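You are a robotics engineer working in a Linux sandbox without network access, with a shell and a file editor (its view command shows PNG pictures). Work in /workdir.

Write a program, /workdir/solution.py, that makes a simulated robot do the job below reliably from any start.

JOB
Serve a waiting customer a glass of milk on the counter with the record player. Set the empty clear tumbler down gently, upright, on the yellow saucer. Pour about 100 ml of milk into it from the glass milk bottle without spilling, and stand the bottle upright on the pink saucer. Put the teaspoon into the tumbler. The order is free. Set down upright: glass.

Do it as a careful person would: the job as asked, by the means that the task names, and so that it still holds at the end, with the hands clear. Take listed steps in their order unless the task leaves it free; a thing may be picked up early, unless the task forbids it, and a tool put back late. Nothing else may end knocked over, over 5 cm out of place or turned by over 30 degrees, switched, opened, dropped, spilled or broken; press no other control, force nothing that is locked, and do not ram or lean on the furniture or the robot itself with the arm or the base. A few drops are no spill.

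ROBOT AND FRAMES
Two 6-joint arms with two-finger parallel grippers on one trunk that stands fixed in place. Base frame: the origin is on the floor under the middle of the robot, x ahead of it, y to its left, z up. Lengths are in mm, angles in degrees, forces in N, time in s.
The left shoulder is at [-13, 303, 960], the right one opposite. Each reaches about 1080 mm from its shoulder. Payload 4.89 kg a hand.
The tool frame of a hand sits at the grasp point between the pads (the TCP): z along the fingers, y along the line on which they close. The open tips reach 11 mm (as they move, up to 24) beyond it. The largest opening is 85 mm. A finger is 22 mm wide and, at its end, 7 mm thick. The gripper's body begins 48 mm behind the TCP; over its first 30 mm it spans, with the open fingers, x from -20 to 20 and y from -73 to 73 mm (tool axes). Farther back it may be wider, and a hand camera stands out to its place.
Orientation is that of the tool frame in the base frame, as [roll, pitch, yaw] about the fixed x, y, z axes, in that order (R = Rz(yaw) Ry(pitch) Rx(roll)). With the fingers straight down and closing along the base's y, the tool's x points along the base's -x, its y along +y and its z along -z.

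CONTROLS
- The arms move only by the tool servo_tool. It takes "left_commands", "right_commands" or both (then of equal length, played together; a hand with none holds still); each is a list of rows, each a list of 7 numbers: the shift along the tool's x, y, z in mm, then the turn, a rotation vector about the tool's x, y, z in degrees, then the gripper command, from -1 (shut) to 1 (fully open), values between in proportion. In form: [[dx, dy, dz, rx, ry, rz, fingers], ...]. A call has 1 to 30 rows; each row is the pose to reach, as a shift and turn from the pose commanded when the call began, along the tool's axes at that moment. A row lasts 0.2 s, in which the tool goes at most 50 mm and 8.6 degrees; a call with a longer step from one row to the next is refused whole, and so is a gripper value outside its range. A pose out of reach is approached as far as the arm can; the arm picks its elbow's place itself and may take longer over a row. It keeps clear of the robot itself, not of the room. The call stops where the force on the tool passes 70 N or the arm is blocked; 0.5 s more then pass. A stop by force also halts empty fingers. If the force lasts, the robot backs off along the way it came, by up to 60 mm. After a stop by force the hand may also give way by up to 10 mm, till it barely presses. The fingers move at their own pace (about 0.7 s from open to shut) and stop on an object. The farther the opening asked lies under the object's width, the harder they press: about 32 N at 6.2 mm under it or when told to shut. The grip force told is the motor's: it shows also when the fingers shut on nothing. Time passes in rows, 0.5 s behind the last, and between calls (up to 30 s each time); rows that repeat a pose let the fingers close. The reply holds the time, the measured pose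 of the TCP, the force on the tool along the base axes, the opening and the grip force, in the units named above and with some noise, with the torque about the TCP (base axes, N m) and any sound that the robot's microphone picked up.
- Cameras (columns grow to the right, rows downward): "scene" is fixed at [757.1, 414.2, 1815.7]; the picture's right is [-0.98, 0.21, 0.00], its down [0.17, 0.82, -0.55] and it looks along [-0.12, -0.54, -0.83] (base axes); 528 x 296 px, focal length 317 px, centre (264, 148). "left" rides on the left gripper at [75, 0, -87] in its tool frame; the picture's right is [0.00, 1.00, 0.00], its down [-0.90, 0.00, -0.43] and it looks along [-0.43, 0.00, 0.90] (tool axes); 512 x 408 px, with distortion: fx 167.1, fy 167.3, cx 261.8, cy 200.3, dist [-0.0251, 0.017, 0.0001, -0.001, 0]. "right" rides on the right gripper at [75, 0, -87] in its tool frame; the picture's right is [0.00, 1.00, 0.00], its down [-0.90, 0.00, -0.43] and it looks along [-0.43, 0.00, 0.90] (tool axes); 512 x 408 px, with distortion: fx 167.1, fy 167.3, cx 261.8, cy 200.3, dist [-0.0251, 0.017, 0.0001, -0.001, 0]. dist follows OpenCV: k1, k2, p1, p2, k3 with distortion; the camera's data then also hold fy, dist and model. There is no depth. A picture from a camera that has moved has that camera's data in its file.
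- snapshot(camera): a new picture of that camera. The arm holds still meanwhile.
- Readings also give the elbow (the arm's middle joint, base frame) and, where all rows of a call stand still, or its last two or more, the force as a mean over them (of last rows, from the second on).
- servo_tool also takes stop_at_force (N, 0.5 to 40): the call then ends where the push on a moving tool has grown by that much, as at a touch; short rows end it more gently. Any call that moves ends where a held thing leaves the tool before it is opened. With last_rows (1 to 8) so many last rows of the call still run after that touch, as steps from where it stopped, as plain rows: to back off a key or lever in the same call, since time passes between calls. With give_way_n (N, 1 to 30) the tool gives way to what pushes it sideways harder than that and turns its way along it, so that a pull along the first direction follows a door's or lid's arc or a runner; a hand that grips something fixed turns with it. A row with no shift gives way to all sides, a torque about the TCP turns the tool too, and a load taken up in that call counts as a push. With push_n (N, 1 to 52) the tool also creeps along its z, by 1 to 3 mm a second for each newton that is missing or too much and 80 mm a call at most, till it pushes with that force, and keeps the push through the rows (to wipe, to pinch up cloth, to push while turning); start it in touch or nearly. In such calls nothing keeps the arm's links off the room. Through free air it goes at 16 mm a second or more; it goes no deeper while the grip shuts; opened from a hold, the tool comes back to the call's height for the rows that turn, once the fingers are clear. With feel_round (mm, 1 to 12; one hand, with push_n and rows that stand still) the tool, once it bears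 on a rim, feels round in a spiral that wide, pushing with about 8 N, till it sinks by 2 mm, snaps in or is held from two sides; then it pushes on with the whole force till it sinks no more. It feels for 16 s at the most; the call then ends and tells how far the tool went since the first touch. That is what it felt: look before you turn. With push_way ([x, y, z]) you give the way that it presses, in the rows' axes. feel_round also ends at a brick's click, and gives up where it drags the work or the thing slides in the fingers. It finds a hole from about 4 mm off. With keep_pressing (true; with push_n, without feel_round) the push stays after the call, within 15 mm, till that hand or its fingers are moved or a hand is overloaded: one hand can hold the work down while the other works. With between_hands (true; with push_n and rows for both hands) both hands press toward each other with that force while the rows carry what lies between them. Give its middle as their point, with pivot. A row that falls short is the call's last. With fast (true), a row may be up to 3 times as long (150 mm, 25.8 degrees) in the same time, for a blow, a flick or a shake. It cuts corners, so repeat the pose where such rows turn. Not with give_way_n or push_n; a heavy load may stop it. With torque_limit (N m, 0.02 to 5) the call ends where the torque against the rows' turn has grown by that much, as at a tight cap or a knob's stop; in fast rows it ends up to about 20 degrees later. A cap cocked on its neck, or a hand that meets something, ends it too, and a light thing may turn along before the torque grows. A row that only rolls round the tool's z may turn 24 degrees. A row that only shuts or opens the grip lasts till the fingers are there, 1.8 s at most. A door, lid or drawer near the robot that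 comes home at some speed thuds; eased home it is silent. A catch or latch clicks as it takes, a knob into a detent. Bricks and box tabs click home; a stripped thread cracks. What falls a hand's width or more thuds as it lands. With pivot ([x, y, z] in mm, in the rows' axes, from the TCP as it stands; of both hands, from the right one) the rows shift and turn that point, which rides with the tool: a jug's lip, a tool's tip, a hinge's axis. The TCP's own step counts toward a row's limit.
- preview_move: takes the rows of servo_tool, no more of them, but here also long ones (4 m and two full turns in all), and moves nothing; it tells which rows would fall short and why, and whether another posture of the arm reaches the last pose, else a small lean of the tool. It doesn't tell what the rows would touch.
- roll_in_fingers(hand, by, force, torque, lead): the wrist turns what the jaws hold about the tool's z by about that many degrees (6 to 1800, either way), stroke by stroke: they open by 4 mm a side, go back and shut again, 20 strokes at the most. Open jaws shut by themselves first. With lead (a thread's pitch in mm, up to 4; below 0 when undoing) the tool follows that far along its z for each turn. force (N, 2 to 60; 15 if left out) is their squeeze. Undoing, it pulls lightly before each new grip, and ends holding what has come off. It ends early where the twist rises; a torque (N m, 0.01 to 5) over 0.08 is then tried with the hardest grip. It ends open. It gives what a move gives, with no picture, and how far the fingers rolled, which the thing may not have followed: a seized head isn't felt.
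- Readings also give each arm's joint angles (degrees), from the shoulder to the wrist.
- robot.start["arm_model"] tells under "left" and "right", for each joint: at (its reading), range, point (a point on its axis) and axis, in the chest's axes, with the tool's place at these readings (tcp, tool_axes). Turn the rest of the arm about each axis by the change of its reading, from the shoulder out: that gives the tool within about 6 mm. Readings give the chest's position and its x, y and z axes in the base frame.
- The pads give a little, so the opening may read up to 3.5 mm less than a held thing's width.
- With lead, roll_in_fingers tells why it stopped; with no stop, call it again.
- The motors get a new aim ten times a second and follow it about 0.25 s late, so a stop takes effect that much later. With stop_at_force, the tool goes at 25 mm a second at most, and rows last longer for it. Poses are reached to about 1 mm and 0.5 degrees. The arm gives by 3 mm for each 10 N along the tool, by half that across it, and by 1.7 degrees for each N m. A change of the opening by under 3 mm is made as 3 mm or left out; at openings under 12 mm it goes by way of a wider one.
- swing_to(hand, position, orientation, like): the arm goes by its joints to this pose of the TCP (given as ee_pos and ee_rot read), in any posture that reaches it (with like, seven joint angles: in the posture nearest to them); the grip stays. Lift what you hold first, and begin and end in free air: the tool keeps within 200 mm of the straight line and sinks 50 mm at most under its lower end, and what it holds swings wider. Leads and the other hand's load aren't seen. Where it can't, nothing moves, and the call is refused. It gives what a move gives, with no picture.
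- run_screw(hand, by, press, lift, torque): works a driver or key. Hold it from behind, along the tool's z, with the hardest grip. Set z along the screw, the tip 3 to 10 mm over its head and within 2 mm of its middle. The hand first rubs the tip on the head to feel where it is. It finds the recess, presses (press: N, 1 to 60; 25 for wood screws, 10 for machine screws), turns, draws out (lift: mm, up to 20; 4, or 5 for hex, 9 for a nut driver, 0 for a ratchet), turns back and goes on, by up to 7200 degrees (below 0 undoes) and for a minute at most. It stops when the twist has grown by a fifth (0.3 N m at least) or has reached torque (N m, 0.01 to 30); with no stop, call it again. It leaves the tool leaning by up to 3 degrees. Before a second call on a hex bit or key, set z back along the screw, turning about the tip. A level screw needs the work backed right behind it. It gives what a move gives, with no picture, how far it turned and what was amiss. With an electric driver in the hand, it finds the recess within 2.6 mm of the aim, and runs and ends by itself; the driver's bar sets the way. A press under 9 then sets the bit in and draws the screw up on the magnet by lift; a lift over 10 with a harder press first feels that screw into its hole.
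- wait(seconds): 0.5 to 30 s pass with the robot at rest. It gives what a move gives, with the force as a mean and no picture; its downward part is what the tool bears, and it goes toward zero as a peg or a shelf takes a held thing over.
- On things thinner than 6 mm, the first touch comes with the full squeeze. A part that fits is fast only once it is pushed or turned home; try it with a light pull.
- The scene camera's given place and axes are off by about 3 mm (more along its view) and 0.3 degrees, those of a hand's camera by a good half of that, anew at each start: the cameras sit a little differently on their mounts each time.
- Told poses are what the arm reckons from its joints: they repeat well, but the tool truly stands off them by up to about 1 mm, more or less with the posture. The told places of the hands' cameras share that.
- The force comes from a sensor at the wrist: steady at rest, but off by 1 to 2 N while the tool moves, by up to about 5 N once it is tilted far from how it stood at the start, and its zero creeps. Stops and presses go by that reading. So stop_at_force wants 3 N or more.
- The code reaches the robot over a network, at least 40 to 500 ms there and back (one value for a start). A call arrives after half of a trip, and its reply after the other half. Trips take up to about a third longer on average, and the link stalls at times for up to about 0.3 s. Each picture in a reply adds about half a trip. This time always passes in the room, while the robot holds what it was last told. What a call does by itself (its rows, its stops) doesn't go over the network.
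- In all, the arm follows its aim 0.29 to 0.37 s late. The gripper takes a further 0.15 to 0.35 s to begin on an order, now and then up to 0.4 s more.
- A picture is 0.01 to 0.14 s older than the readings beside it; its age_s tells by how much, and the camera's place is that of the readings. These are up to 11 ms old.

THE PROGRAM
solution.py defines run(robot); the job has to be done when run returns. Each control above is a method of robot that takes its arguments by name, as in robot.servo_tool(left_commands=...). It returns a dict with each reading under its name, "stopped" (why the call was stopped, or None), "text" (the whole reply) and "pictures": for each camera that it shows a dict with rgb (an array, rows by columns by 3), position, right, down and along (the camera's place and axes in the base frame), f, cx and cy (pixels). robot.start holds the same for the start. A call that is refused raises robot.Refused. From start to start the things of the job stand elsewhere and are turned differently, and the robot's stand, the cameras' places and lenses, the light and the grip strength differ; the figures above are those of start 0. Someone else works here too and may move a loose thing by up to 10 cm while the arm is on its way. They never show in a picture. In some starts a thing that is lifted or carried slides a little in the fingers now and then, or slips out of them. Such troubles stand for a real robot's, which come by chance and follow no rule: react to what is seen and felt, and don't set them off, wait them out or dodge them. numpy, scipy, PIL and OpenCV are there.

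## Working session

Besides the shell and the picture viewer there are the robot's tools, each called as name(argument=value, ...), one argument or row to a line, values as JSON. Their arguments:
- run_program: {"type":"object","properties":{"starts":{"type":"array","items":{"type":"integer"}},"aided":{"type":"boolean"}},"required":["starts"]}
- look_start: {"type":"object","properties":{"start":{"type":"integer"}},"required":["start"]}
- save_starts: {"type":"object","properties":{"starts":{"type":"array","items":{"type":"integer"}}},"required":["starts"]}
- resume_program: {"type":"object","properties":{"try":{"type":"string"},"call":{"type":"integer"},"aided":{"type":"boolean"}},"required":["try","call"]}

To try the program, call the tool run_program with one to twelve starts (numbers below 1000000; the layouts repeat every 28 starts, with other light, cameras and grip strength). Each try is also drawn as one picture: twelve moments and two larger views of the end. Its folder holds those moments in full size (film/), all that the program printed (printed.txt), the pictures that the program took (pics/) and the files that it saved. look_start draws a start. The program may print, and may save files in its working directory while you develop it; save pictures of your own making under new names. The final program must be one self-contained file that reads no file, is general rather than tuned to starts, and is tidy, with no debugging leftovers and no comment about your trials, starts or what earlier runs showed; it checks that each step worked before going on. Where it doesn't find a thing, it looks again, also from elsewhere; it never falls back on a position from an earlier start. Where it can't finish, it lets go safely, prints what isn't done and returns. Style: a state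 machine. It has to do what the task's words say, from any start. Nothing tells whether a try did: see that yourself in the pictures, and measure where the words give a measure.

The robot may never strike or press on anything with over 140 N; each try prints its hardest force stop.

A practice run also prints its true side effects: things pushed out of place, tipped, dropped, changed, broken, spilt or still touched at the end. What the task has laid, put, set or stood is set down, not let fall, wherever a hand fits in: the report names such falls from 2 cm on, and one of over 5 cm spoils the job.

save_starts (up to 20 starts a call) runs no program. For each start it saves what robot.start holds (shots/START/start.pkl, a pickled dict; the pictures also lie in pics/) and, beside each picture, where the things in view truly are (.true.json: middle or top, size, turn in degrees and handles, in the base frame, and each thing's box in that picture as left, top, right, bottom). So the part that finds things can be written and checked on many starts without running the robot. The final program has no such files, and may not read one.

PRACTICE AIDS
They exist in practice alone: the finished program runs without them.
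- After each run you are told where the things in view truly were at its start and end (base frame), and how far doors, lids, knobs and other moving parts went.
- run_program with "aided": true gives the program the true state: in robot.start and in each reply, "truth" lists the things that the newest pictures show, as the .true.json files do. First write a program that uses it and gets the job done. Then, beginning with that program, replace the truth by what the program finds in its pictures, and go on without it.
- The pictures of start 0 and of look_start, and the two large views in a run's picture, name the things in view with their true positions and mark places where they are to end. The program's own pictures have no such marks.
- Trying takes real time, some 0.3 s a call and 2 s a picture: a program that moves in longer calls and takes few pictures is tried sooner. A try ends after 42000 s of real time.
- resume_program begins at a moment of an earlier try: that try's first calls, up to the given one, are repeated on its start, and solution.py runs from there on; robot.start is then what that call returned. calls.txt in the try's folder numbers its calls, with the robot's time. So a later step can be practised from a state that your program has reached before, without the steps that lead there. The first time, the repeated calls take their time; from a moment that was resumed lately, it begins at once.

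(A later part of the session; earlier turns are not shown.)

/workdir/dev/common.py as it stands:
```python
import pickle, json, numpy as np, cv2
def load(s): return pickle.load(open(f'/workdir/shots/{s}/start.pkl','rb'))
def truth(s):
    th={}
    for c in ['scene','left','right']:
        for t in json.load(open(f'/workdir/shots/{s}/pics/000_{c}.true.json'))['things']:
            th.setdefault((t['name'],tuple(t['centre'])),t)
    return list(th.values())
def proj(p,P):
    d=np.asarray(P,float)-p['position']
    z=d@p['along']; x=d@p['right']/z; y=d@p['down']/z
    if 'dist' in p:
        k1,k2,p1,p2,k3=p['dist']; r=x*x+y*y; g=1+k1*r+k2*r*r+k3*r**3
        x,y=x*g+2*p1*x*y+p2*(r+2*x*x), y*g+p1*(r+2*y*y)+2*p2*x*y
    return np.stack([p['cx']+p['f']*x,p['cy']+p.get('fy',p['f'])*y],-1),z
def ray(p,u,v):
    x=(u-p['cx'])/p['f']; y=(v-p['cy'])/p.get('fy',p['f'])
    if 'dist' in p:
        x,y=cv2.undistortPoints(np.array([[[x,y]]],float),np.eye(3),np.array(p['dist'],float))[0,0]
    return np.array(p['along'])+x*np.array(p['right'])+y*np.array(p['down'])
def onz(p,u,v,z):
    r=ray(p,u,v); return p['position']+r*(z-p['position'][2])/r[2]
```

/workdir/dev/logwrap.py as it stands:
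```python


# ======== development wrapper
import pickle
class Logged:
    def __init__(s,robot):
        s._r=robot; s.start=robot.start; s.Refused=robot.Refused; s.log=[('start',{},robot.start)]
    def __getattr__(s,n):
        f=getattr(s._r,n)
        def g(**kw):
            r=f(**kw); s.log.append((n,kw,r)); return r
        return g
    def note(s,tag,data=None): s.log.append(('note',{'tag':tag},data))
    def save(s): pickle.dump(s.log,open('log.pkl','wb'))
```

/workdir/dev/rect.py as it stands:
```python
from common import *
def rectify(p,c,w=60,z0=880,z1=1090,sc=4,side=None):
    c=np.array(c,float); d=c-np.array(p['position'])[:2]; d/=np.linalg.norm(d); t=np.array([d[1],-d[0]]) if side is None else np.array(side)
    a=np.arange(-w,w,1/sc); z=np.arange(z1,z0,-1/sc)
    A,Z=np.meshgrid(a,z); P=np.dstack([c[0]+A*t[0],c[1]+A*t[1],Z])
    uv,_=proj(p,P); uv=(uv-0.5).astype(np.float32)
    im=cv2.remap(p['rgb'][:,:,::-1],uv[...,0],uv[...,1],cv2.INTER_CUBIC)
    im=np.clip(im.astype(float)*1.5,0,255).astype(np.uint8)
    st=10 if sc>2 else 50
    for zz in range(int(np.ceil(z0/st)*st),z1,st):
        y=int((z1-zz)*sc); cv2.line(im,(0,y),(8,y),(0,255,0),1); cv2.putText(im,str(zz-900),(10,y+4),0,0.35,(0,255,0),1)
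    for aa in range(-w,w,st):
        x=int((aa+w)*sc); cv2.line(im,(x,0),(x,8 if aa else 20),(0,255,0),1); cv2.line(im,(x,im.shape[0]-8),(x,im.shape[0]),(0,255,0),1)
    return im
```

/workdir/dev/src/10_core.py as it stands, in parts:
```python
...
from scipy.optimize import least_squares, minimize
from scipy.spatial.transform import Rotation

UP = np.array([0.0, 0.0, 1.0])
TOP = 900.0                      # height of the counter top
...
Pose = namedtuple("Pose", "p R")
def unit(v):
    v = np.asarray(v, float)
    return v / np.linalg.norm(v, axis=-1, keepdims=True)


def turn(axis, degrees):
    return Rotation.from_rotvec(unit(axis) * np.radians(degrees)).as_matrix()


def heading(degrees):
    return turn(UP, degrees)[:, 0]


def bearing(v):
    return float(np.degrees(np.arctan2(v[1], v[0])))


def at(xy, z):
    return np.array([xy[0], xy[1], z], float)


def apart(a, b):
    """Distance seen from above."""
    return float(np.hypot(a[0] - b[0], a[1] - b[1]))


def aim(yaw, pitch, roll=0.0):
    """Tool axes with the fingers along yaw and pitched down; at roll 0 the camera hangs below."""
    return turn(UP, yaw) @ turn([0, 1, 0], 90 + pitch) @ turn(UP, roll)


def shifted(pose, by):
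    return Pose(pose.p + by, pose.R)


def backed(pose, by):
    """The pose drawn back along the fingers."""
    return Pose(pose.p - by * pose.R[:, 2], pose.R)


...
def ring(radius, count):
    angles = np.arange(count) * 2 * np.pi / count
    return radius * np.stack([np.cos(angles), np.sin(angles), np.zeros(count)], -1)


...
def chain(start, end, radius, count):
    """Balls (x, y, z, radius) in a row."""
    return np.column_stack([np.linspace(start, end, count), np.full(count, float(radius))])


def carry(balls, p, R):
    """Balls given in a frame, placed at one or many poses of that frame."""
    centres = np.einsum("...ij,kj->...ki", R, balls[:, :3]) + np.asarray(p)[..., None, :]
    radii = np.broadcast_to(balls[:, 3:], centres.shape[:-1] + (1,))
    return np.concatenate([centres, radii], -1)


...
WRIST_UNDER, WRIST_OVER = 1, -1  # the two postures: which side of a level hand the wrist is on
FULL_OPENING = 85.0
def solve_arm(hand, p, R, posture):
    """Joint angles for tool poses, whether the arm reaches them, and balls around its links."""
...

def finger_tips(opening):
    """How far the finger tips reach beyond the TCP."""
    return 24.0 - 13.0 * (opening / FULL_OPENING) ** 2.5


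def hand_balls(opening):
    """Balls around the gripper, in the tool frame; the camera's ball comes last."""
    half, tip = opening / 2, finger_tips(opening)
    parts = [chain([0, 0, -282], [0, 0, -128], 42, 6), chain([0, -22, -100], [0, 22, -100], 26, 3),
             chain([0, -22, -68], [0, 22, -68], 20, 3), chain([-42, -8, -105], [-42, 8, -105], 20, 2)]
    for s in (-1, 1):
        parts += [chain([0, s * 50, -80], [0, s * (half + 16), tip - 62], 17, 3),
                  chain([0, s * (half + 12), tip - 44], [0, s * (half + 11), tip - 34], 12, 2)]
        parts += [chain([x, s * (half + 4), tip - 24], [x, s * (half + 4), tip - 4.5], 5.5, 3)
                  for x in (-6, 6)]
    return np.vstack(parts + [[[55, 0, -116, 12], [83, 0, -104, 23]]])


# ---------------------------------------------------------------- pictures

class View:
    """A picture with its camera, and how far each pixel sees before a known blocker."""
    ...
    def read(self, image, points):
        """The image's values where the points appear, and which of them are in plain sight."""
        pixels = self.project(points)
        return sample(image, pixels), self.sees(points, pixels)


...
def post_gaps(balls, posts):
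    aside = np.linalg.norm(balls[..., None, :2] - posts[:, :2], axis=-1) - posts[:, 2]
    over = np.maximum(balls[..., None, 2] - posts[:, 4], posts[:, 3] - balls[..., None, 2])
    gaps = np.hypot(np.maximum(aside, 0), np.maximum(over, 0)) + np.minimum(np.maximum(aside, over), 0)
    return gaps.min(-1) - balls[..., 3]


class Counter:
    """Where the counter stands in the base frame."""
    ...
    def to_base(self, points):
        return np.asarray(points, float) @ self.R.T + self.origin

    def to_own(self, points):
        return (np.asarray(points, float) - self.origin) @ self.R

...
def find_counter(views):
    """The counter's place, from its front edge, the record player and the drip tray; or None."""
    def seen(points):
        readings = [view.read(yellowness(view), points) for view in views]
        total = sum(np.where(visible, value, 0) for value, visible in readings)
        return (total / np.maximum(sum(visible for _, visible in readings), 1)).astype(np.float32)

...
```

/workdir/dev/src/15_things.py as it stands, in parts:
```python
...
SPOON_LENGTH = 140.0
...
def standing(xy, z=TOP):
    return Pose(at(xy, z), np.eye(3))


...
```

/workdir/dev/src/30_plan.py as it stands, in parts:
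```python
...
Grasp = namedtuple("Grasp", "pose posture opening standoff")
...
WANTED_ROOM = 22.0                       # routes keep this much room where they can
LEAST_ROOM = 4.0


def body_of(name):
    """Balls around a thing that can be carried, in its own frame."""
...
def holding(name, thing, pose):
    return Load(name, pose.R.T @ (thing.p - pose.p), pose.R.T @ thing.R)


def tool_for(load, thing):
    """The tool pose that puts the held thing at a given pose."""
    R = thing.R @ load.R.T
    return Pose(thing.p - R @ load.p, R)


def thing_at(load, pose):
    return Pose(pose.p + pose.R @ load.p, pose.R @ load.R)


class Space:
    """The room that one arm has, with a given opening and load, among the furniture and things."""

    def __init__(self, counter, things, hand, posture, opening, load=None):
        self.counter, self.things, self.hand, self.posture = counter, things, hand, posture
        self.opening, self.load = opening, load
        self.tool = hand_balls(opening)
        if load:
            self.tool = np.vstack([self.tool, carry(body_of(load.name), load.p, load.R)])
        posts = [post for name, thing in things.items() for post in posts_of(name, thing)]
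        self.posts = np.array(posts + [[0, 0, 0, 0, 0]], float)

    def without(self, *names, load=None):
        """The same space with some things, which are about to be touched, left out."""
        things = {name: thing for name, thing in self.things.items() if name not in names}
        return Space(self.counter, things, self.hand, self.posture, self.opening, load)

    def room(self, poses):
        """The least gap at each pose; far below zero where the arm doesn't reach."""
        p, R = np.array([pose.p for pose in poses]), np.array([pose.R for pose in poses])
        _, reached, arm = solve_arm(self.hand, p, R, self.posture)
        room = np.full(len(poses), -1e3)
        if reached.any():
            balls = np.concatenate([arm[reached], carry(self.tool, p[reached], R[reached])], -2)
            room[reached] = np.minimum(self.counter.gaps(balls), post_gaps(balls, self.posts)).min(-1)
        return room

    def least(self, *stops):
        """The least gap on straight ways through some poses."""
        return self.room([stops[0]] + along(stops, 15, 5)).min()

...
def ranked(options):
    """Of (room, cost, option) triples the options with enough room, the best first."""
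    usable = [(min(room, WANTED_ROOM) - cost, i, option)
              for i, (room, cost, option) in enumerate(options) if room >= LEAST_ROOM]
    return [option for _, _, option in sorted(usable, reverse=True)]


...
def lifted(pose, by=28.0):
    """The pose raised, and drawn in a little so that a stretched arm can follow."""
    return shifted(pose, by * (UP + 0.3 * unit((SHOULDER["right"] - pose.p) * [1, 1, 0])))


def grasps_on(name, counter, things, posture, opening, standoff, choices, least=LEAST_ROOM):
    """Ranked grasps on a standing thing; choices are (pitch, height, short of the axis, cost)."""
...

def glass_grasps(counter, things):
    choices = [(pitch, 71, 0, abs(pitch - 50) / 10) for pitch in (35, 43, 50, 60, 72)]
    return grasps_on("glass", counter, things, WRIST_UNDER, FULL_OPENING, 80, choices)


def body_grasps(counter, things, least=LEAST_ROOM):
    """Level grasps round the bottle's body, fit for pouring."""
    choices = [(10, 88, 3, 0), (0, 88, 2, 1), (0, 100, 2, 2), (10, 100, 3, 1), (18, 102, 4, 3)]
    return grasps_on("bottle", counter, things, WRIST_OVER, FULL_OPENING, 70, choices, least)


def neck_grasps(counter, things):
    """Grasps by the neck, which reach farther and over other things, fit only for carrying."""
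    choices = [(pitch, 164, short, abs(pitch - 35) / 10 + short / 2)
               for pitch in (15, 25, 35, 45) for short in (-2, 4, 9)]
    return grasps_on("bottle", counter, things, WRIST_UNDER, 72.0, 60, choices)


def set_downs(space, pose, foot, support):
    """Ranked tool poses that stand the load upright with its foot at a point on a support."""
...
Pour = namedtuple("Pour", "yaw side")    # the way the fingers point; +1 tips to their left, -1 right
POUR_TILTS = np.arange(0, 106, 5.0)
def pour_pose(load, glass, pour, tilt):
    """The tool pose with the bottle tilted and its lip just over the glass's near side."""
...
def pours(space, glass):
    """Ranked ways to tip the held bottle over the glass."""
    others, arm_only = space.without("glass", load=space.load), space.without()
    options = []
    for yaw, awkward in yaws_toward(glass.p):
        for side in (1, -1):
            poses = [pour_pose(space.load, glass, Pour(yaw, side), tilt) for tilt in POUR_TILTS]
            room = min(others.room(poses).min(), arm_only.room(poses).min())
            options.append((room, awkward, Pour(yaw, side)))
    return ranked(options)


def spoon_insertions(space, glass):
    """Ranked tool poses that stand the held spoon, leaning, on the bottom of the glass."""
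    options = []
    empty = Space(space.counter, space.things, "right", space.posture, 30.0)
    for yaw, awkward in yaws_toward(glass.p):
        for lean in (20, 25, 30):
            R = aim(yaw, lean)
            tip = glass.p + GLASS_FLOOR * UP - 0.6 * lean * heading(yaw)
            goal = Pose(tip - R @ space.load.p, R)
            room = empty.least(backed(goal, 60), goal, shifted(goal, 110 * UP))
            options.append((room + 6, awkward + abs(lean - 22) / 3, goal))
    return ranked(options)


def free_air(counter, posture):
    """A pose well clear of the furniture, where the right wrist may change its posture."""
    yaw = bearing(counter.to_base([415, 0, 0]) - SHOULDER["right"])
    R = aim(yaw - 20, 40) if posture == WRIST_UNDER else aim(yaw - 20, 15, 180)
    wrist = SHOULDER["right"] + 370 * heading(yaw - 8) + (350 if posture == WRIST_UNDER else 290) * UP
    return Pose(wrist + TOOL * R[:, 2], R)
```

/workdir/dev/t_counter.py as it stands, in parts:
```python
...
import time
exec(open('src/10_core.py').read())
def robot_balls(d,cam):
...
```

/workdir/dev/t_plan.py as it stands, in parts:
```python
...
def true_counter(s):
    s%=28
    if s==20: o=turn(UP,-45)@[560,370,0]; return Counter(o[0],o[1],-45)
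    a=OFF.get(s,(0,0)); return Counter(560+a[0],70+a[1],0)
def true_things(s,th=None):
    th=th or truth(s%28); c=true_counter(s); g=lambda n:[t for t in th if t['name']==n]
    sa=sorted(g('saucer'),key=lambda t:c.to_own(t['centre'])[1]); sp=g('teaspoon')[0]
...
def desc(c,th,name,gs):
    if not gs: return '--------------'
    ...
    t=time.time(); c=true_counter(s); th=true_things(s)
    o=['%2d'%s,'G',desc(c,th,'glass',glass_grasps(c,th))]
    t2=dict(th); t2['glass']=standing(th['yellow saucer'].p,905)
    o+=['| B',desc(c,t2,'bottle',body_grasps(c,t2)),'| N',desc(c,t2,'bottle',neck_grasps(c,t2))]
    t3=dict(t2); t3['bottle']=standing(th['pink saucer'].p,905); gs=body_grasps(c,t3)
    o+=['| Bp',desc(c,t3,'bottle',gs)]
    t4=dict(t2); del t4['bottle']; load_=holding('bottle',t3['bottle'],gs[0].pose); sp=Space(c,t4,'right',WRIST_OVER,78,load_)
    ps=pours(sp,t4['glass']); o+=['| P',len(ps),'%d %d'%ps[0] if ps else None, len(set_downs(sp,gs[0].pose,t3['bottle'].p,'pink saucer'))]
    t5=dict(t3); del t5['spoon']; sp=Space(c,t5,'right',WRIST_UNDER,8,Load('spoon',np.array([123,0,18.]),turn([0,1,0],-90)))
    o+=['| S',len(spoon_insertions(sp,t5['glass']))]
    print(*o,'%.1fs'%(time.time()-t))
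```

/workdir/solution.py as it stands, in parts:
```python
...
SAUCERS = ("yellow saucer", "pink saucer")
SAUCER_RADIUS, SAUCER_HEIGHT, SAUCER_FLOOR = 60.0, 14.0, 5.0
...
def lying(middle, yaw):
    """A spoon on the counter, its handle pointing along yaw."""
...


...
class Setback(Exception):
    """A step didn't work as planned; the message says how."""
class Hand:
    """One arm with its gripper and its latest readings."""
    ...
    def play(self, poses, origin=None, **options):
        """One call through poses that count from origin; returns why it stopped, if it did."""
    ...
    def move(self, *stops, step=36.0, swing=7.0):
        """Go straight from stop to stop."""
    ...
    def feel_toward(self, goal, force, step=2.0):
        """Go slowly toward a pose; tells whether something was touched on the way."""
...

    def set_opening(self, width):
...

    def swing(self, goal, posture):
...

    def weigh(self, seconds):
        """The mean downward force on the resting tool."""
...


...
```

View /workdir/dev/a.png

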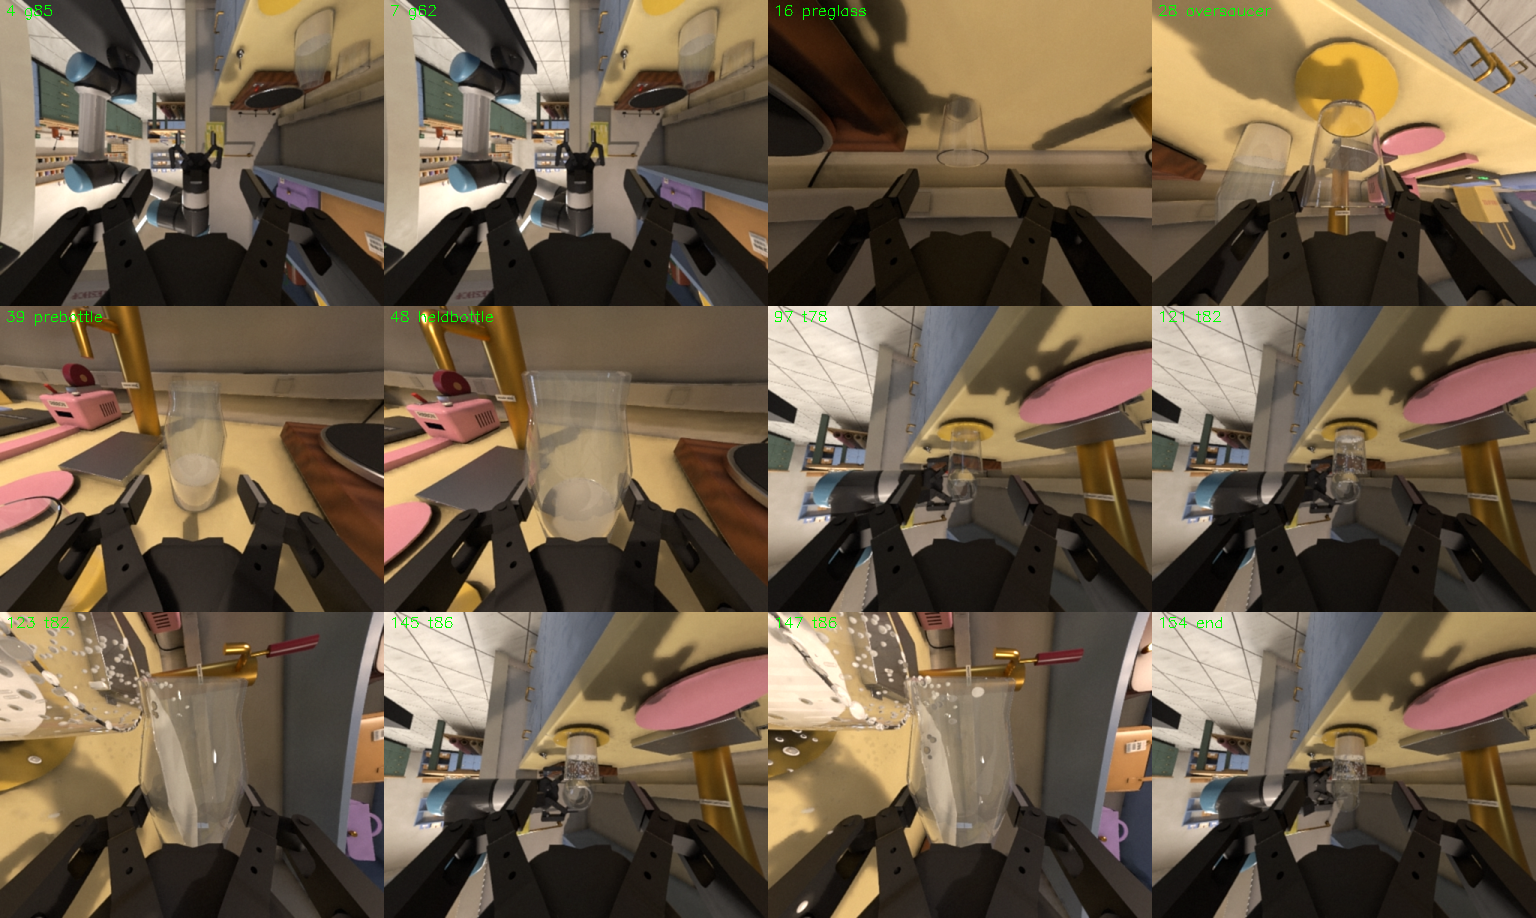

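```bash
cd /workdir/dev; python3 -c "
from rect import *
log=pickle.load(open('../runs/005_start0/log.pkl','rb'))
ix=[81, 97, 109, 121, 133, 145, 154]
P=lambda i:log[i][2]['pictures'][log[i][1]['camera']]
a=np.hstack([rectify(P(i),(632,-45),w=50,z0=880,z1=1040,sc=2.2)[:352,:220] for i in ix])
b=np.hstack([P(i)['rgb'][:,:,::-1] for i in (111,147,156)])
cv2.imwrite('a.png',np.vstack([a[:,:1536],b]))
" && echo ok
```

```text
ok
```

View /workdir/dev/a.png

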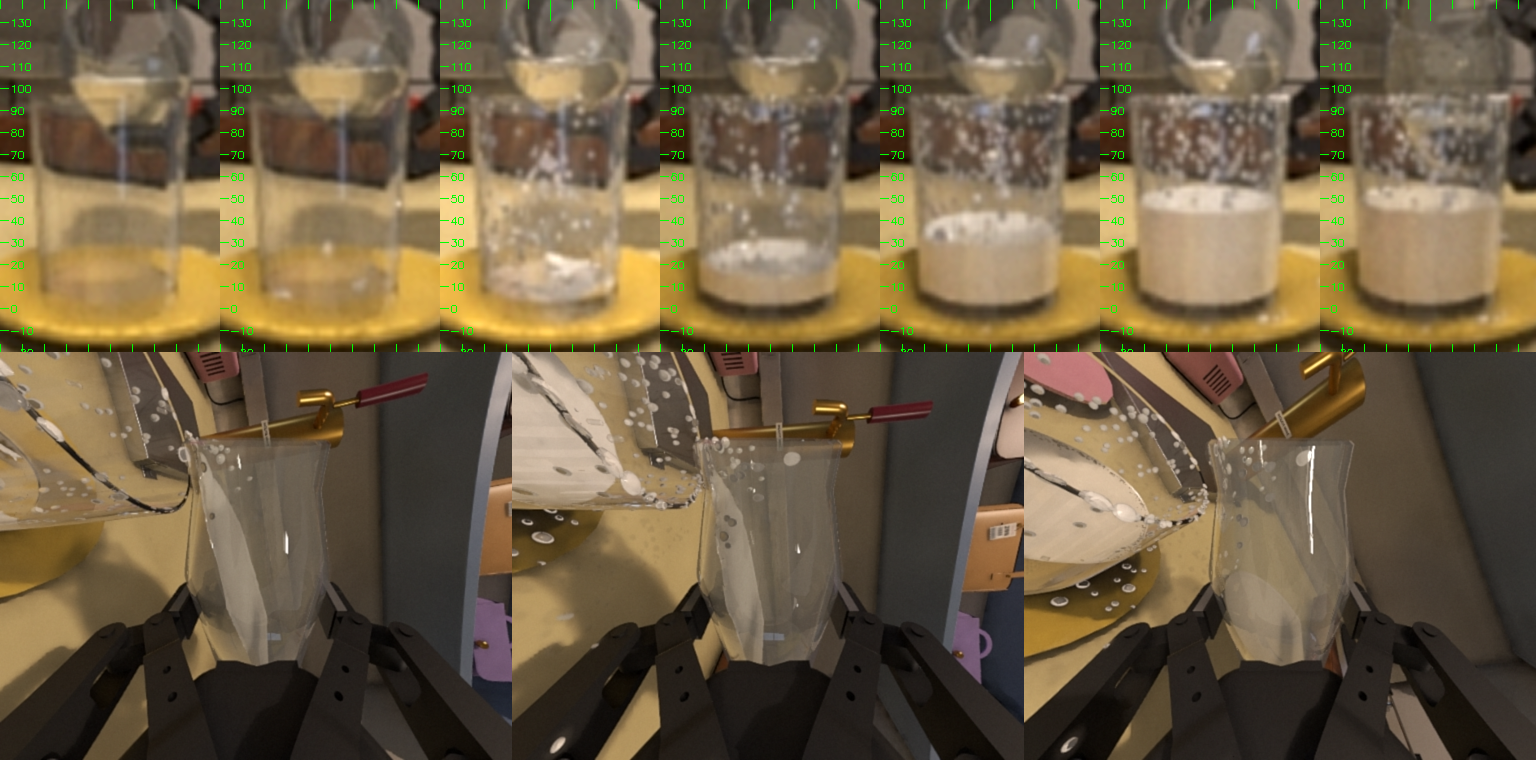

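```bash
cd /workdir/dev; python3 - <<'E'
import re
s=open('src/10_core.py').read()
a=s.index('def finger_tips'); b=s.index('# ---------------------------------------------------------------- pictures')
s=s[:a]+'''def finger_tips(opening):
    """How far the finger tips reach beyond the TCP; they advance on their links as they shut."""
    return np.sqrt(57.2 ** 2 - (opening / 2 - 5.5) ** 2) - 32.7


def hand_balls(opening):
    """Balls around the gripper, in the tool frame; the camera's two come last."""
    half, tip = opening / 2, finger_tips(opening)
    parts = [chain([0, 0, -282], [0, 0, -128], 42, 6), chain([0, -22, -100], [0, 22, -100], 26, 3),
             chain([0, -22, -68], [0, 22, -68], 20, 3), chain([-42, -8, -105], [-42, 8, -105], 20, 2)]
    for s in (-1, 1):
        parts += [chain([0, s * (42 + half / 5), tip - 92], [0, s * (half + 16), tip - 66], 16, 2),
                  chain([0, s * 28, -62], [0, s * (half + 6), tip - 48], 19, 2)]
        for x in (-6, 6):
            parts += [chain([x, s * (half + 23), tip - 52], [x, s * (half + 8), tip - 35], 9, 3),
                      chain([x, s * (half + 3.5), tip - 24], [x, s * (half + 3.5), tip - 5], 5.5, 3)]
    return np.vstack(parts + [[[55, 0, -116, 12], [83, 0, -104, 23]]])


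'''+s[b:]
open('src/10_core.py','w').write(s)
s=open('src/30_plan.py').read()
s=s.replace('''    def __init__(self, counter, things, hand, posture, opening, load=None):
        self.counter, self.things, self.hand, self.posture = counter, things, hand, posture
        self.opening, self.load = opening, load
''','''    def __init__(self, counter, things, hand, posture, opening, load=None, other_arm=None):
        self.counter, self.things, self.hand, self.posture = counter, things, hand, posture
        self.opening, self.load, self.other_arm = opening, load, other_arm
''')
s=s.replace('''            room[reached] = np.minimum(self.counter.gaps(balls), post_gaps(balls, self.posts)).min(-1)
''','''            gaps = np.minimum(self.counter.gaps(balls), post_gaps(balls, self.posts))
            if self.other_arm is not None:
                between_arms = cdist(balls.reshape(-1, 4)[:, :3], self.other_arm[:, :3]) - self.other_arm[:, 3]
                gaps = np.minimum(gaps, between_arms.min(1).reshape(gaps.shape) - balls[..., 3] - 25)
            room[reached] = gaps.min(-1)
''')
s=s.replace('''    return grasps_on("bottle", counter, things, WRIST_UNDER, 72.0, 60, choices)
''','''    return (grasps_on("bottle", counter, things, WRIST_UNDER, 74.0, 60, choices, WANTED_ROOM / 2)
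            or grasps_on("bottle", counter, things, WRIST_UNDER, 61.0, 60, choices))


def spoon_grasps(counter, things):
    """Ranked grasps from above near the handle's end, with the bowl on the camera's side."""
    space = Space(counter, things, "right", WRIST_UNDER, SPOON_OPENING).without("spoon")
    spoon, options = things["spoon"], []
    for from_end in (16, 22, 30):
        place = at(spoon.p + (SPOON_LENGTH - from_end) * spoon.R[:, 2], TOP + finger_tips(SPOON_OPENING))
        for twist in (0, -5, 5, -10, 10, -15, 15):
            pose = Pose(place, aim(bearing(spoon.R[:, 2]) + twist, 90))
            room = space.least(backed(pose, 80), backed(pose, 12))
            options.append((room, abs(twist) / 2 + (from_end - 16) / 2,
                            Grasp(pose, WRIST_UNDER, SPOON_OPENING, 80)))
    return ranked(options)
''')
s=s.replace('''LEAST_ROOM = 4.0
''','''LEAST_ROOM = 4.0
SPOON_OPENING = 28.0
CAMERA = np.array([75.0, 0.0, -87.0])    # in the tool frame
''')
s=s.replace('''def spoon_insertions''','''def pouring_balls(space, glass, pour, tilts):
    """Balls around the right arm and the bottle at all of some tilts."""
    poses = [pour_pose(space.load, glass, pour, tilt) for tilt in tilts]
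    p, R = np.array([pose.p for pose in poses]), np.array([pose.R for pose in poses])
    balls = np.concatenate([carry(space.tool, p, R), solve_arm("right", p, R, space.posture)[2]], -2)
    return balls.reshape(-1, 4)


def in_sight(eye, points, blockers):
    """Whether no ball lies between the eye and any of the points."""
    offsets, lengths = blockers[:, :3] - eye, np.linalg.norm(points - eye, axis=1)
    ahead = unit(points - eye) @ offsets.T
    hit = (ahead > 0) & (ahead < lengths[:, None]) & ((offsets ** 2).sum(1) - ahead ** 2 < blockers[:, 3] ** 2)
    return not hit.any()


def watching_poses(space, glass, pour):
    """Ranked poses for the left hand from which its camera sees the milk rise in the glass."""
    left = Space(space.counter, space.things, "left", WRIST_UNDER, FULL_OPENING,
                 other_arm=pouring_balls(space, glass, pour, (0, 30, 60, 80, 100)))
    blockers = np.vstack([pouring_balls(space, glass, pour, (70, 85, 95)), space.counter.blockers()])
    marks = np.vstack([glass.p + ring(26, 6) + height * UP for height in (8, 52)])
    options = []
    for side in np.arange(40, 200, 10):
        for distance in (215, 260, 320, 390):
            for height in (85, 115):
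                eye = glass.p + distance * heading(side) + height * UP
                if in_sight(eye, marks, blockers):
                    R = aim(side + 180, 33)
                    pose = Pose(eye - R @ CAMERA, R)
                    options.append((left.room([pose])[0], distance / 20 + height / 30, pose))
    return ranked(options)


def spoon_insertions''')
open('src/30_plan.py','w').write(s)
s=open('src/10_core.py').read()
s=s.replace("from scipy.spatial.transform","from scipy.spatial.distance import cdist\nfrom scipy.spatial.transform")
open('src/10_core.py','w').write(s)
s=open('t_plan.py').read()
s=s.replace("ps=pours(sp,t4['glass']); o+=['| P',len(ps),'%d %d'%ps[0] if ps else None,","ps=pours(sp,t4['glass']); pw=[(p,w[0]) for p in sorted(ps,key=lambda p:-p.side)[:4] for w in [watching_poses(sp,t4['glass'],p)] if w]; o+=['| P',sum(p.side>0 for p in ps),'%d %d'%pw[0][0]+' w%d %d'%(bearing(pw[0][1].R[:,2]),apart(pw[0][1].p,t4['glass'].p)) if pw else None,")
s=s.replace("o+=['| S',len(spoon_insertions(sp,t5['glass']))]","sg=spoon_grasps(c,t3); o+=['| S',len(sg),round(Space(c,t5,'right',1,28).least(backed(sg[0].pose,80),backed(sg[0].pose,25))) if sg else None]")
s=s.replace("o=['%2d'%s,'G',desc(c,th,'glass',glass_grasps(c,th))]","o=['%2d'%s,'G',desc(c,th,'glass',glass_grasps(c,th))[-5:]]").replace("o+=['| B',desc(c,t2,'bottle',body_grasps(c,t2)),'| N',desc(c,t2,'bottle',neck_grasps(c,t2))]","o+=['| B',desc(c,t2,'bottle',body_grasps(c,t2))[-5:],'| N',desc(c,t2,'bottle',neck_grasps(c,t2))]").replace("o+=['| Bp',desc(c,t3,'bottle',gs)]","")
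open('t_plan.py','w').write(s)
E
python3 t_plan.py
```

```text
 0 G r28 3 | B r25 1 | N y 11 p35 r84 1 | P 19 23 1 w-50 101 13 | S 21 24 1.9s
 1 G r37 1 | B r24 1 | N y  0 p35 r46 1 | P 11 16 1 w-59 101 20 | S 12 24 1.6s
 2 G r57 1 | B r41 1 | N y  9 p35 r62 1 | P 12 27 1 w-50 101 18 | S 21 24 1.7s
 3 G r37 1 | B r26 1 | N y  2 p35 r38 1 | P 19 19 1 w-59 101 15 | S 21 24 1.5s
 4 G r57 1 | B r26 1 | N y  6 p35 r80 1 | P 19 3 1 w-69 101 19 | S 21 24 1.5s
 5 G r30 1 | B r32 1 | N y -1 p35 r63 1 | P 3 -29 1 w-100 101 19 | S 18 24 1.5s
 6 G r57 1 | B r44 1 | N y  5 p35 r78 1 | P 10 54 1 w-19 101 16 | S 21 24 1.6s
 7 G r27 1 | B r25 1 | N y  7 p35 r52 1 | P 17 14 1 w-59 101 21 | S 21 24 1.7s
 8 G r22 1 | B ----- | N y 48 p25 r 8 1 | P 16 12 1 w-59 101 19 | S 21 24 1.7s
 9 G r57 1 | B r25 1 | N y  5 p35 r59 1 | P 3 42 1 w-30 101 19 | S 21 24 1.7s
10 G r57 1 | B r44 1 | N y  4 p35 r86 1 | P 19 19 1 w-59 101 18 | S 21 24 1.7s
11 G r49 1 | B r22 1 | N y 16 p35 r67 1 | P 12 31 1 w-50 101 16 | S 21 24 1.7s
12 G r48 1 | B r24 1 | N y  2 p35 r76 1 | P 19 11 1 w-69 101 18 | S 21 24 1.7s
13 G r26 1 | B r31 1 | N y  1 p35 r88 1 | P 19 16 1 w-59 101 20 | S 21 24 1.8s
14 G r10 3 | B r23 1 | N y 13 p35 r56 1 | P 19 22 1 w-50 101 17 | S 21 21 1.9s
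15 G r22 1 | B r30 1 | N y 11 p35 r98 1 | P 18 45 1 w-30 101 12 | S 21 24 1.7s
16 G r34 1 | B r23 1 | N y -3 p35 r79 1 | P 19 12 1 w-59 101 19 | S 21 24 1.7s
17 G r57 1 | B r15 1 | N y 68 p35 r20 1 | P 19 18 1 w-59 101 18 | S 21 20 1.6s
18 G r26 1 | B r27 1 | N y 10 p35 r41 1 | P 10 -9 1 w-90 101 19 | S 21 24 1.7s
19 G r57 1 | B r35 1 | N y  8 p35 r78 1 | P 13 44 1 w-30 101 13 | S 21 24 1.7s
20 G r41 1 | B r24 1 | N y 44 p35 r25 1 | P 13 -7 1 w-80 101 19 | S 21 24 1.7s
21 G r24 1 | B r30 1 | N y -3 p35 r44 1 | P 16 9 1 w-69 101 19 | S 21 24 1.5s
22 G r57 1 | B r44 1 | N y 15 p35 r114 1 | P 0 None 19 | S 21 24 1.5s
23 G r57 1 | B r31 1 | N y 12 p35 r66 1 | P 15 25 1 w-50 101 13 | S 21 24 1.6s
24 G r57 1 | B r24 1 | N y  7 p35 r64 1 | P 19 19 1 w-59 101 17 | S 21 24 1.7s
25 G r38 1 | B r44 1 | N y  8 p35 r74 1 | P 20 21 1 w-59 101 18 | S 21 24 1.7s
26 G r34 1 | B r24 1 | N y  6 p35 r50 1 | P 19 15 1 w-59 101 19 | S 21 24 1.7s
27 G r57 1 | B r44 1 | N y  8 p35 r74 1 | P 18 22 1 w-50 101 20 | S 21 24 1.7s
```

```bash
cd /workdir/dev; cat > t_watch.py <<'E'
from t_plan import *
c=true_counter(22); th=true_things(22)
for xy in [(775,-282),(720,-300),(640,-350),(850,-290),(900,-200),(950,-280),(620,-150)]:
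    t4={'yellow saucer':standing(xy),'glass':standing(xy,905),'pink saucer':th['pink saucer']}
    b=standing((655,74),905); load_=holding('bottle',b,Pose(b.p+88*UP-3*heading(20),aim(20,10,180))); sp=Space(c,t4,'right',WRIST_OVER,78,load_)
    print(xy,[('%d %d'%p,'w%d %d'%(bearing(w[0].R[:,2]),apart(w[0].p,xy)) if w else '-') for p in pours(sp,t4['glass'])[:30:2] for w in [watching_poses(sp,t4['glass'],p)]])
E
python3 t_watch.py
```

```text
(775, -282) [('0 -1', '-'), ('-4 -1', '-'), ('-9 -1', 'w9 276'), ('-14 -1', 'w9 276'), ('-19 -1', '-'), ('-24 -1', '-'), ('-29 -1', '-'), ('-34 -1', '-'), ('-39 -1', '-'), ('-49 -1', '-')]
(720, -300) [('0 -1', '-'), ('-4 -1', '-'), ('-9 -1', '-'), ('-14 -1', '-'), ('-19 -1', '-'), ('-24 -1', 'w9 206'), ('-29 -1', 'w9 206'), ('-34 -1', 'w9 206'), ('-39 -1', '-'), ('-49 -1', 'w-30 276'), ('-39 1', 'w-90 146')]
(640, -350) [('-3 -1', '-'), ('1 -1', 'w-109 276'), ('-8 -1', '-'), ('6 -1', 'w-109 276'), ('-13 1', 'w-90 101'), ('-18 -1', '-'), ('16 -1', 'w-100 276'), ('-23 1', 'w-100 101'), ('-28 -1', '-'), ('26 -1', 'w-90 276'), ('-33 1', 'w-109 101'), ('-43 1', 'w-120 101'), ('-38 -1', '-'), ('-48 -1', 'w0 146')]
(850, -290) [('0 -1', '-'), ('-5 -1', '-'), ('-10 -1', '-'), ('-15 -1', '-'), ('-20 -1', '-'), ('-25 -1', '-'), ('-30 -1', '-'), ('-35 -1', '-'), ('-40 -1', '-')]
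(900, -200) [('-35 1', 'w-59 276'), ('-30 1', 'w-59 206'), ('24 1', 'w-50 101')]
(950, -280) [('-1 -1', '-'), ('-6 -1', '-'), ('-11 -1', '-'), ('-16 -1', '-'), ('-21 -1', '-'), ('28 -1', '-')]
(620, -150) [('15 -1', 'w-120 206'), ('20 -1', 'w-109 206'), ('30 -1', 'w-120 146'), ('10 1', 'w-69 101'), ('25 1', 'w-50 101'), ('5 1', 'w-69 101'), ('40 -1', 'w-109 146'), ('0 1', 'w-80 101'), ('45 -1', 'w-109 146'), ('40 1', 'w-40 101'), ('-9 1', 'w-90 101'), ('-14 1', 'w-90 101'), ('-19 1', 'w-100 101'), ('-29 1', 'w-109 101'), ('-24 -1', '-')]
```

```bash
cd /workdir/dev; python3 - <<'E'
s=open('src/30_plan.py').read()
a=s.index('def pouring_balls'); b=s.index('def spoon_insertions')
s=s[:a]+'''def level_viewpoints(space, glass, pour):
    """Ranked poses with the bottle upright, from which the camera sees the glass beside it."""
    upright, options = pour_pose(space.load, glass, pour, 0), []
    for back in (100, 130, 70):
        for aside in (35, 55):
            for rise in (-10, 10, 40, 70):
                pose = shifted(upright, rise * UP - back * heading(pour.yaw)
                               - aside * heading(pour.yaw + 90 * pour.side))
                options.append((space.least(pose, upright), (rise + abs(back - 100) + aside) / 8, pose))
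    return ranked(options)


'''+s[b:]
a=s.index("            gaps = np.minimum(self.counter.gaps(balls)"); b=s.index("        return room\n")
s=s[:a]+"            room[reached] = np.minimum(self.counter.gaps(balls), post_gaps(balls, self.posts)).min(-1)\n"+s[b:]
s=s.replace(", other_arm=None):","):").replace("self.opening, self.load, self.other_arm = opening, load, other_arm","self.opening, self.load = opening, load")
s=s.replace("CAMERA = np.array([75.0, 0.0, -87.0])    # in the tool frame\n","")
s=s.replace('''            options.append((room, awkward, Pour(yaw, side)))''','''            options.append((room, awkward + (side < 0), Pour(yaw, side)))''')
s+='''

def survey_poses(counter):
    """Poses above all loose things from which the right camera sees the free part of the counter."""
    return [Pose(counter.to_base([x, y, z]), aim(counter.yaw + yaw, pitch))
            for x, y, z, yaw, pitch in [(60, -400, 1190, 10, 68), (265, -330, 1160, 12, 55),
                                        (255, -150, 1160, -5, 55), (70, -90, 1190, 15, 68)]]


def unwound(pose):
    """The upright hand at the same place, turned to the middle of the wrist's range."""
    roll = solve_arm("right", *pose, WRIST_UNDER)[0][5]
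    return Pose(pose.p, turn(UP, roll) @ pose.R)
'''
open('src/30_plan.py','w').write(s)
s=open('src/10_core.py').read()
s=s.replace("from scipy.spatial.distance import cdist\n","")
open('src/10_core.py','w').write(s)
E
cat > src/50_job.py <<'E'


# ---------------------------------------------------------------- the job

WANTED_ML, TOLERANCE_ML = 100.0, 7.0
NEWTONS_PER_ML = 0.0101
GRIP_WIDTHS = {"glass": (64, 75), "bottle": (73, 83), "neck": (44, 62), "spoon": (1.0, 18)}
PARKING = Pose(np.array([400.0, 390.0, 1270.0]), aim(-45, 50))
MOST_SETBACKS = 10


class Job:
    """The state machine. Each state is a method that returns the next state, or None at the end."""

    def __init__(self, robot):
        self.robot = robot
        self.right, self.left = Hand(robot, "right"), Hand(robot, "left")
        self.counter = None
        self.things = {}             # what stands or lies on the counter, by name
        self.load = None             # what the right hand holds
        self.grip = None             # by what it holds it: a key of GRIP_WIDTHS
        self.milk = 0.0              # ml in the glass
        self.flow_tilt = 58.0        # no milk runs below this tilt
        self.spoon_in = False
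        self.setbacks = 0

    def run(self):
        state = self.find_room
        while state:
            try:
                state = state()
            except (Setback, self.robot.Refused) as setback:
                print(f"{state.__name__}: {setback}")
                self.setbacks += 1
                state = (None if state == self.give_up
                         else self.recover if self.setbacks < MOST_SETBACKS else self.give_up)
        left_over = self.not_done()
        print("Not done: " + "; ".join(left_over) if left_over else f"Served, with {self.milk:.0f} ml of milk.")

    # ------------------------------------------------------------ what is known

    def stands_on(self, name, saucer):
        return (name in self.things and saucer in self.things
                and apart(self.things[name].p, self.things[saucer].p) < 16)

    def poured(self):
        return self.milk > WANTED_ML - TOLERANCE_ML

    def not_done(self):
        steps = [(self.stands_on("glass", "yellow saucer"), "the tumbler isn't on the yellow saucer"),
                 (self.poured(), f"only {self.milk:.0f} ml of milk are poured"),
                 (self.stands_on("bottle", "pink saucer"), "the bottle isn't on the pink saucer"),
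                 (self.spoon_in, "the teaspoon isn't in the tumbler")]
        return [text for done, text in steps if not done]

    def space(self):
        return Space(self.counter, self.things, "right", self.right.posture, self.right.opening, self.load)

    # ------------------------------------------------------------ looking

    def view(self, camera, picture):
        blockers = [hand.balls(own_camera=hand.name == camera) for hand in (self.right, self.left)]
        if self.counter:
            blockers.append(self.counter.blockers())
        return View(picture, np.vstack(blockers))

    def look(self, *cameras):
        return [self.view(camera, self.robot.snapshot(camera=camera)["pictures"][camera])
                for camera in cameras]

    def locate(self, name, views, near=None):
        raise NotImplementedError

    def find_again(self, name, views):
        """Update a thing's place from new pictures; returns how far it was off."""
        before = self.things[name]
        found = self.locate(name, views, before)
        if found is None:
            raise Setback(f"the {name} isn't where it was")
        self.things[name] = found
        return max(apart(found.p, before.p), apart(*(t.p + SPOON_LENGTH * t.R[:, 2] for t in (found, before))))

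    # ------------------------------------------------------------ moving

    def travel(self, goal):
        route = self.space().route(self.right.pose, goal)
        if route is None:
            raise Setback("there is no free way")
        self.right.move(*route, step=30.0 if self.load else 42.0)
        self.check_grip()

    def first_reachable(self, options, pose_of=lambda option: option):
        space = self.space()
        for option in options[:8]:
            if space.route(self.right.pose, pose_of(option)):
                return option
        raise Setback("there is no room for the hand")

    def take_posture(self, posture):
        if self.right.posture != posture:
            self.travel(free_air(self.counter, self.right.posture))
            self.right.swing(free_air(self.counter, posture), posture)

    def check_grip(self):
        if self.load:
            least, most = GRIP_WIDTHS[self.grip]
            if not least < self.right.opening < most:
                raise Setback(f"the {self.load.name} isn't in the hand")

    def line_up(self, name, plan):
        """Bring the open hand before a thing and look at it; returns the grasp that fits what is seen."""
        for _ in range(4):
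            grasps = plan(self.counter, self.things)
            if not grasps:
                raise Setback(f"there is no room to grasp the {name}")
            self.take_posture(grasps[0].posture)
            self.right.set_opening(grasps[0].opening)
            if name == "spoon":
                self.hover(grasps[0].pose)
                grasp = grasps[0]
            else:
                grasp = self.first_reachable(grasps, lambda g: backed(g.pose, g.standoff))
            self.travel(backed(grasp.pose, grasp.standoff))
            relation = holding(name, self.things[name], grasp.pose)
            for _ in range(3):
                off = self.find_again(name, self.look("right"))
                if off > 12:
                    break
                grasp = grasp._replace(pose=tool_for(relation, self.things[name]))
                if off < 1.5:
                    return grasp
                self.right.move(backed(grasp.pose, grasp.standoff))
        raise Setback(f"the {name} doesn't stay in one place")

    def hover(self, pose):
        """Go high over a place with the fingers down, and turn the wrist there."""
        high = Pose(at(pose.p, TOP + 225), pose.R)
        self.travel(unwound(high))
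        self.right.move(high)

    def grasp_and_lift(self, name, grip):
        self.right.set_opening(0)
        self.load, self.grip = holding(name, self.things.pop(name), self.right.pose), grip
        self.check_grip()
        self.right.move(lifted(self.right.pose), step=8.0)
        self.check_grip()

    def lower_until_touch(self, lowest, force):
        """Lower the load until it bears on something; tells whether it does."""
        hanging = self.right.weigh(0.5)
        for _ in range(3):
            if not self.right.feel_toward(lowest, force, step=1.6):
                return False
            self.check_grip()
            if hanging - self.right.weigh(0.5) > 0.4 * force:
                return True
        return False

    def put_down(self, goal):
        """Stand the load where the tool pose goal would, let go and draw back."""
        self.right.move(shifted(goal, 22 * UP), step=8.0)
        self.check_grip()
        if not self.lower_until_touch(shifted(goal, -12 * UP), 4.0):
            raise Setback(f"the {self.load.name} found nothing to stand on")
        name, foot = self.load.name, thing_at(self.load, goal).p
        self.right.set_opening(FULL_OPENING if self.grip != "neck" else 74.0)
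        self.things[name], self.load = standing(foot, foot[2]), None
        self.right.move(backed(self.right.pose, 75), step=15.0)
        self.find_again(name, self.look("right"))

    def put_on(self, saucer):
        for _ in range(4):
            foot = at(self.things[saucer].p, TOP + SAUCER_FLOOR)
            goal = self.first_reachable(set_downs(self.space(), self.right.pose, foot, saucer),
                                        lambda pose: shifted(pose, 42 * UP))
            self.travel(shifted(goal, 42 * UP))
            if self.find_again(saucer, self.look("right", "left", "scene")) < 10:
                goal = shifted(goal, at(self.things[saucer].p - foot, 0))
                self.right.move(shifted(goal, 42 * UP))
                return self.put_down(goal)
        raise Setback(f"the {saucer} doesn't stay in one place")

    def tip(self, pour, wanted):
        """Tip the bottle bit by bit until about so many ml have run out, and right it again.

        The force reading jumps with each move but is steady at rest, so the flow is taken
        from the fall of the weight between moves and summed over the whole time.
        """
        hand, glass = self.right, self.things["glass"]

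        def pose(tilt):
            return pour_pose(self.load, glass, pour, tilt)

        tilt = self.flow_tilt
        hand.move(*[pose(t) for t in np.linspace(0, tilt, 17)], step=25.0, swing=6.0)
        self.check_grip()
        poured, flow, since = 0.0, 0.0, hand.reply["clock"]
        while tilt < POUR_TILTS[-1] and poured + flow * 0.8 < wanted:
            step = float(np.clip((wanted - poured) / 40, 0.6, 1.5))
            if hand.play([pose(tilt + step / 2), pose(tilt + step)], origin=pose(tilt)):
                raise Setback("the bottle was stopped while pouring")
            tilt += step
            times, weights = [], []
            for _ in range(3):
                weights.append(hand.weigh(0.7) / NEWTONS_PER_ML)
                times.append(hand.reply["clock"])
                if len(times) > 1:
                    flow = -np.polyfit(times, weights, 1)[0]
                    if poured + flow * (times[-1] - since + 0.8) > wanted:
                        break
            poured = max(0.0, poured + flow * (times[-1] - since) if flow > 1.5 or poured > 10 else 0.0)
            since = times[-1]
            print("tip", round(tilt, 1), np.round(times, 1), np.round(weights), round(flow, 1), round(poured))
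        self.flow_tilt = tilt - 1.0
        hand.move(pose(tilt - 6), pose(tilt - 12), swing=6.0)
        hand.weigh(1.5)
        hand.move(*[pose(t) for t in np.linspace(tilt - 12, 0, 17)], step=25.0, swing=6.0)
        self.check_grip()
        return poured + flow * 0.8

    # ------------------------------------------------------------ states

    def find_room(self):
        views = [self.view(camera, picture) for camera, picture in self.robot.start["pictures"].items()]
        self.counter = self.locate("counter", views)
        if self.counter is None:
            raise Setback("the counter isn't found")
        self.left.move(PARKING)
        return self.survey

    def survey(self):
        self.take_posture(WRIST_UNDER)
        self.right.set_opening(FULL_OPENING)
        views = []
        for pose in survey_poses(self.counter):
            self.travel(pose)
            views += self.look("right")
        views += self.look("left", "scene")
        self.things = {}
        for name in (*SAUCERS, "bottle", "glass") + (() if self.spoon_in else ("spoon",)):
            found = self.locate(name, views)
            if found is None:
                raise Setback(f"the {name} isn't found")
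            self.things[name] = found
        return self.choose

    def choose(self):
        if not self.stands_on("glass", "yellow saucer"):
            bottle_in_way = (not self.stands_on("bottle", "pink saucer")
                             and not glass_grasps(self.counter, self.things, WANTED_ROOM / 2))
            return self.take_bottle if bottle_in_way else self.take_glass
        if not (self.poured() and self.stands_on("bottle", "pink saucer")):
            return self.take_bottle
        return self.finish if self.spoon_in else self.take_spoon

    def take_glass(self):
        grasp = self.line_up("glass", glass_grasps)
        self.right.move(grasp.pose, step=14.0)
        self.grasp_and_lift("glass", "glass")
        return self.place_glass

    def place_glass(self):
        self.put_on("yellow saucer")
        return self.choose

    def take_bottle(self):
        on_saucer = self.stands_on("bottle", "pink saucer")
        to_pour = self.stands_on("glass", "yellow saucer") and not self.poured()
        by_body = to_pour and (on_saucer or body_grasps(self.counter, self.things, WANTED_ROOM / 2))
        grasp = self.line_up("bottle", body_grasps if by_body else neck_grasps)
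        self.right.move(grasp.pose, step=10.0)
        self.grasp_and_lift("bottle", "bottle" if by_body else "neck")
        return self.pour if by_body else self.place_bottle

    def pour(self):
        for _ in range(4):
            space, glass = self.space(), self.things["glass"]
            plans = [(pour, poses[0]) for pour in pours(space, glass)[:8]
                     for poses in [level_viewpoints(space, glass, pour)] if poses]
            pour, viewpoint = self.first_reachable(plans, lambda plan: plan[1])
            self.travel(viewpoint)
            views = self.look("right", "left", "scene")
            if self.find_again("glass", views[:1]) < 10:
                break
        else:
            raise Setback("the glass doesn't stay in one place")
        while not self.poured() and self.flow_tilt < POUR_TILTS[-1] - 2:
            missing = WANTED_ML - self.milk
            guess = self.tip(pour, missing if missing < 35 else 0.8 * missing)
            self.right.move(viewpoint, step=25.0)
            self.milk = self.measure(views[0], self.look("right", "left")[0], self.milk + guess)
        return self.place_bottle

    def place_bottle(self):
        self.put_on("pink saucer")
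        return self.choose

    def take_spoon(self):
        grasp = self.line_up("spoon", spoon_grasps)
        self.right.move(backed(grasp.pose, 18), step=14.0)
        if not self.right.feel_toward(backed(grasp.pose, -6), 4.0):
            raise Setback("the fingers didn't reach the counter")
        self.right.move(backed(self.right.pose, 2.0))
        self.grasp_and_lift("spoon", "spoon")
        self.look("right", "left")
        return self.place_spoon

    def place_spoon(self):
        high = Pose(at(self.right.pose.p, TOP + 225), self.right.pose.R)
        self.right.move(high, unwound(high), step=30.0)
        self.check_grip()
        goal = self.first_reachable(spoon_insertions(self.space(), self.things["glass"]),
                                    lambda pose: shifted(pose, 115 * UP))
        self.travel(shifted(goal, 115 * UP))
        before = self.things["glass"]
        self.find_again("glass", self.look("right", "left")[:1])
        goal = shifted(goal, self.things["glass"].p - before.p)
        self.right.move(shifted(goal, 115 * UP), shifted(goal, 20 * UP), step=12.0)
        self.check_grip()
        print("spoon touch", self.right.feel_toward(shifted(goal, -6 * UP), 3.0, step=1.6), self.right.pose.p - goal.p)
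        self.look("right", "left")
        self.right.set_opening(30.0)
        self.load, self.spoon_in = None, True
        self.right.move(backed(self.right.pose, 70), step=14.0)
        self.look("right", "left")
        return self.choose

    def recover(self):
        return None

    def give_up(self):
        return None

    def finish(self):
        self.travel(free_air(self.counter, self.right.posture))
        return None


def run(robot):
    Job(robot).run()
E
cat > aid.py <<'E'

OFF={2:(50,0),3:(0,-50),4:(50,0),6:(0,50),11:(0,50),12:(50,-50),16:(0,-50),19:(50,0),21:(0,-50),22:(0,-50),23:(0,50),24:(0,-50),26:(50,-50),27:(50,0)}
class Aided(Job):
    def look(s,*cams):
        s.robot.note('look',dict(state=[f.function for f in __import__('inspect').stack()[1:6]],things={k:tuple(v) for k,v in s.things.items()},load=tuple(s.load) if s.load else None,right=s.right.reply,left=s.left.reply))
        return Job.look(s,*cams)
    def locate(s,name,views,near=None):
        if name=='counter':
            c=find_counter(views) or find_counter(views[1:]) or find_counter(views[:1])
            if abs(c.yaw)>20: o=turn(UP,-45)@[560,370,0]; return Counter(o[0],o[1],-45)
            return Counter(560+50*round((c.origin[0]-560)/50),70+50*round((c.origin[1]-70)/50),0)
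        for n,k,r in s.robot.log[::-1]:
            if n in ('snapshot','start'):
                th=[t for t in r['truth'] if t['name']=={'glass':'glass','bottle':'milk bottle','spoon':'teaspoon'}.get(name,'saucer')]
                if name in SAUCERS:
                    if near is not None: th=[t for t in th if apart(t['centre'],near.p)<110]; th.sort(key=lambda t:apart(t['centre'],near.p))
                    elif len(th)<2: continue
                    else: th.sort(key=lambda t:s.counter.to_own(t['centre'])[1]*(1 if name[0]=='y' else -1))
                if th:
                    t=th[0]
                    if t.get('tilt',0)>15: print('TILTED',t); return None
                    return lying(t['centre'],t['yaw']+180) if name=='spoon' else standing(t['centre'],t['foot_top_z'][0])
    def measure(s,a,b,guess): print('guess',guess); return guess
def run(robot):
    robot=Logged(robot)
    try: Aided(robot).run()
    finally: robot.save()
E
sed -i 's/^def glass_grasps(counter, things):/def glass_grasps(counter, things, least=LEAST_ROOM):/; s/FULL_OPENING, 80, choices)/FULL_OPENING, 80, choices, least)/' src/30_plan.py
cat src/*.py logwrap.py aid.py > ../solution.py; python3 -m py_compile ../solution.py
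```

```text
(no output)
```

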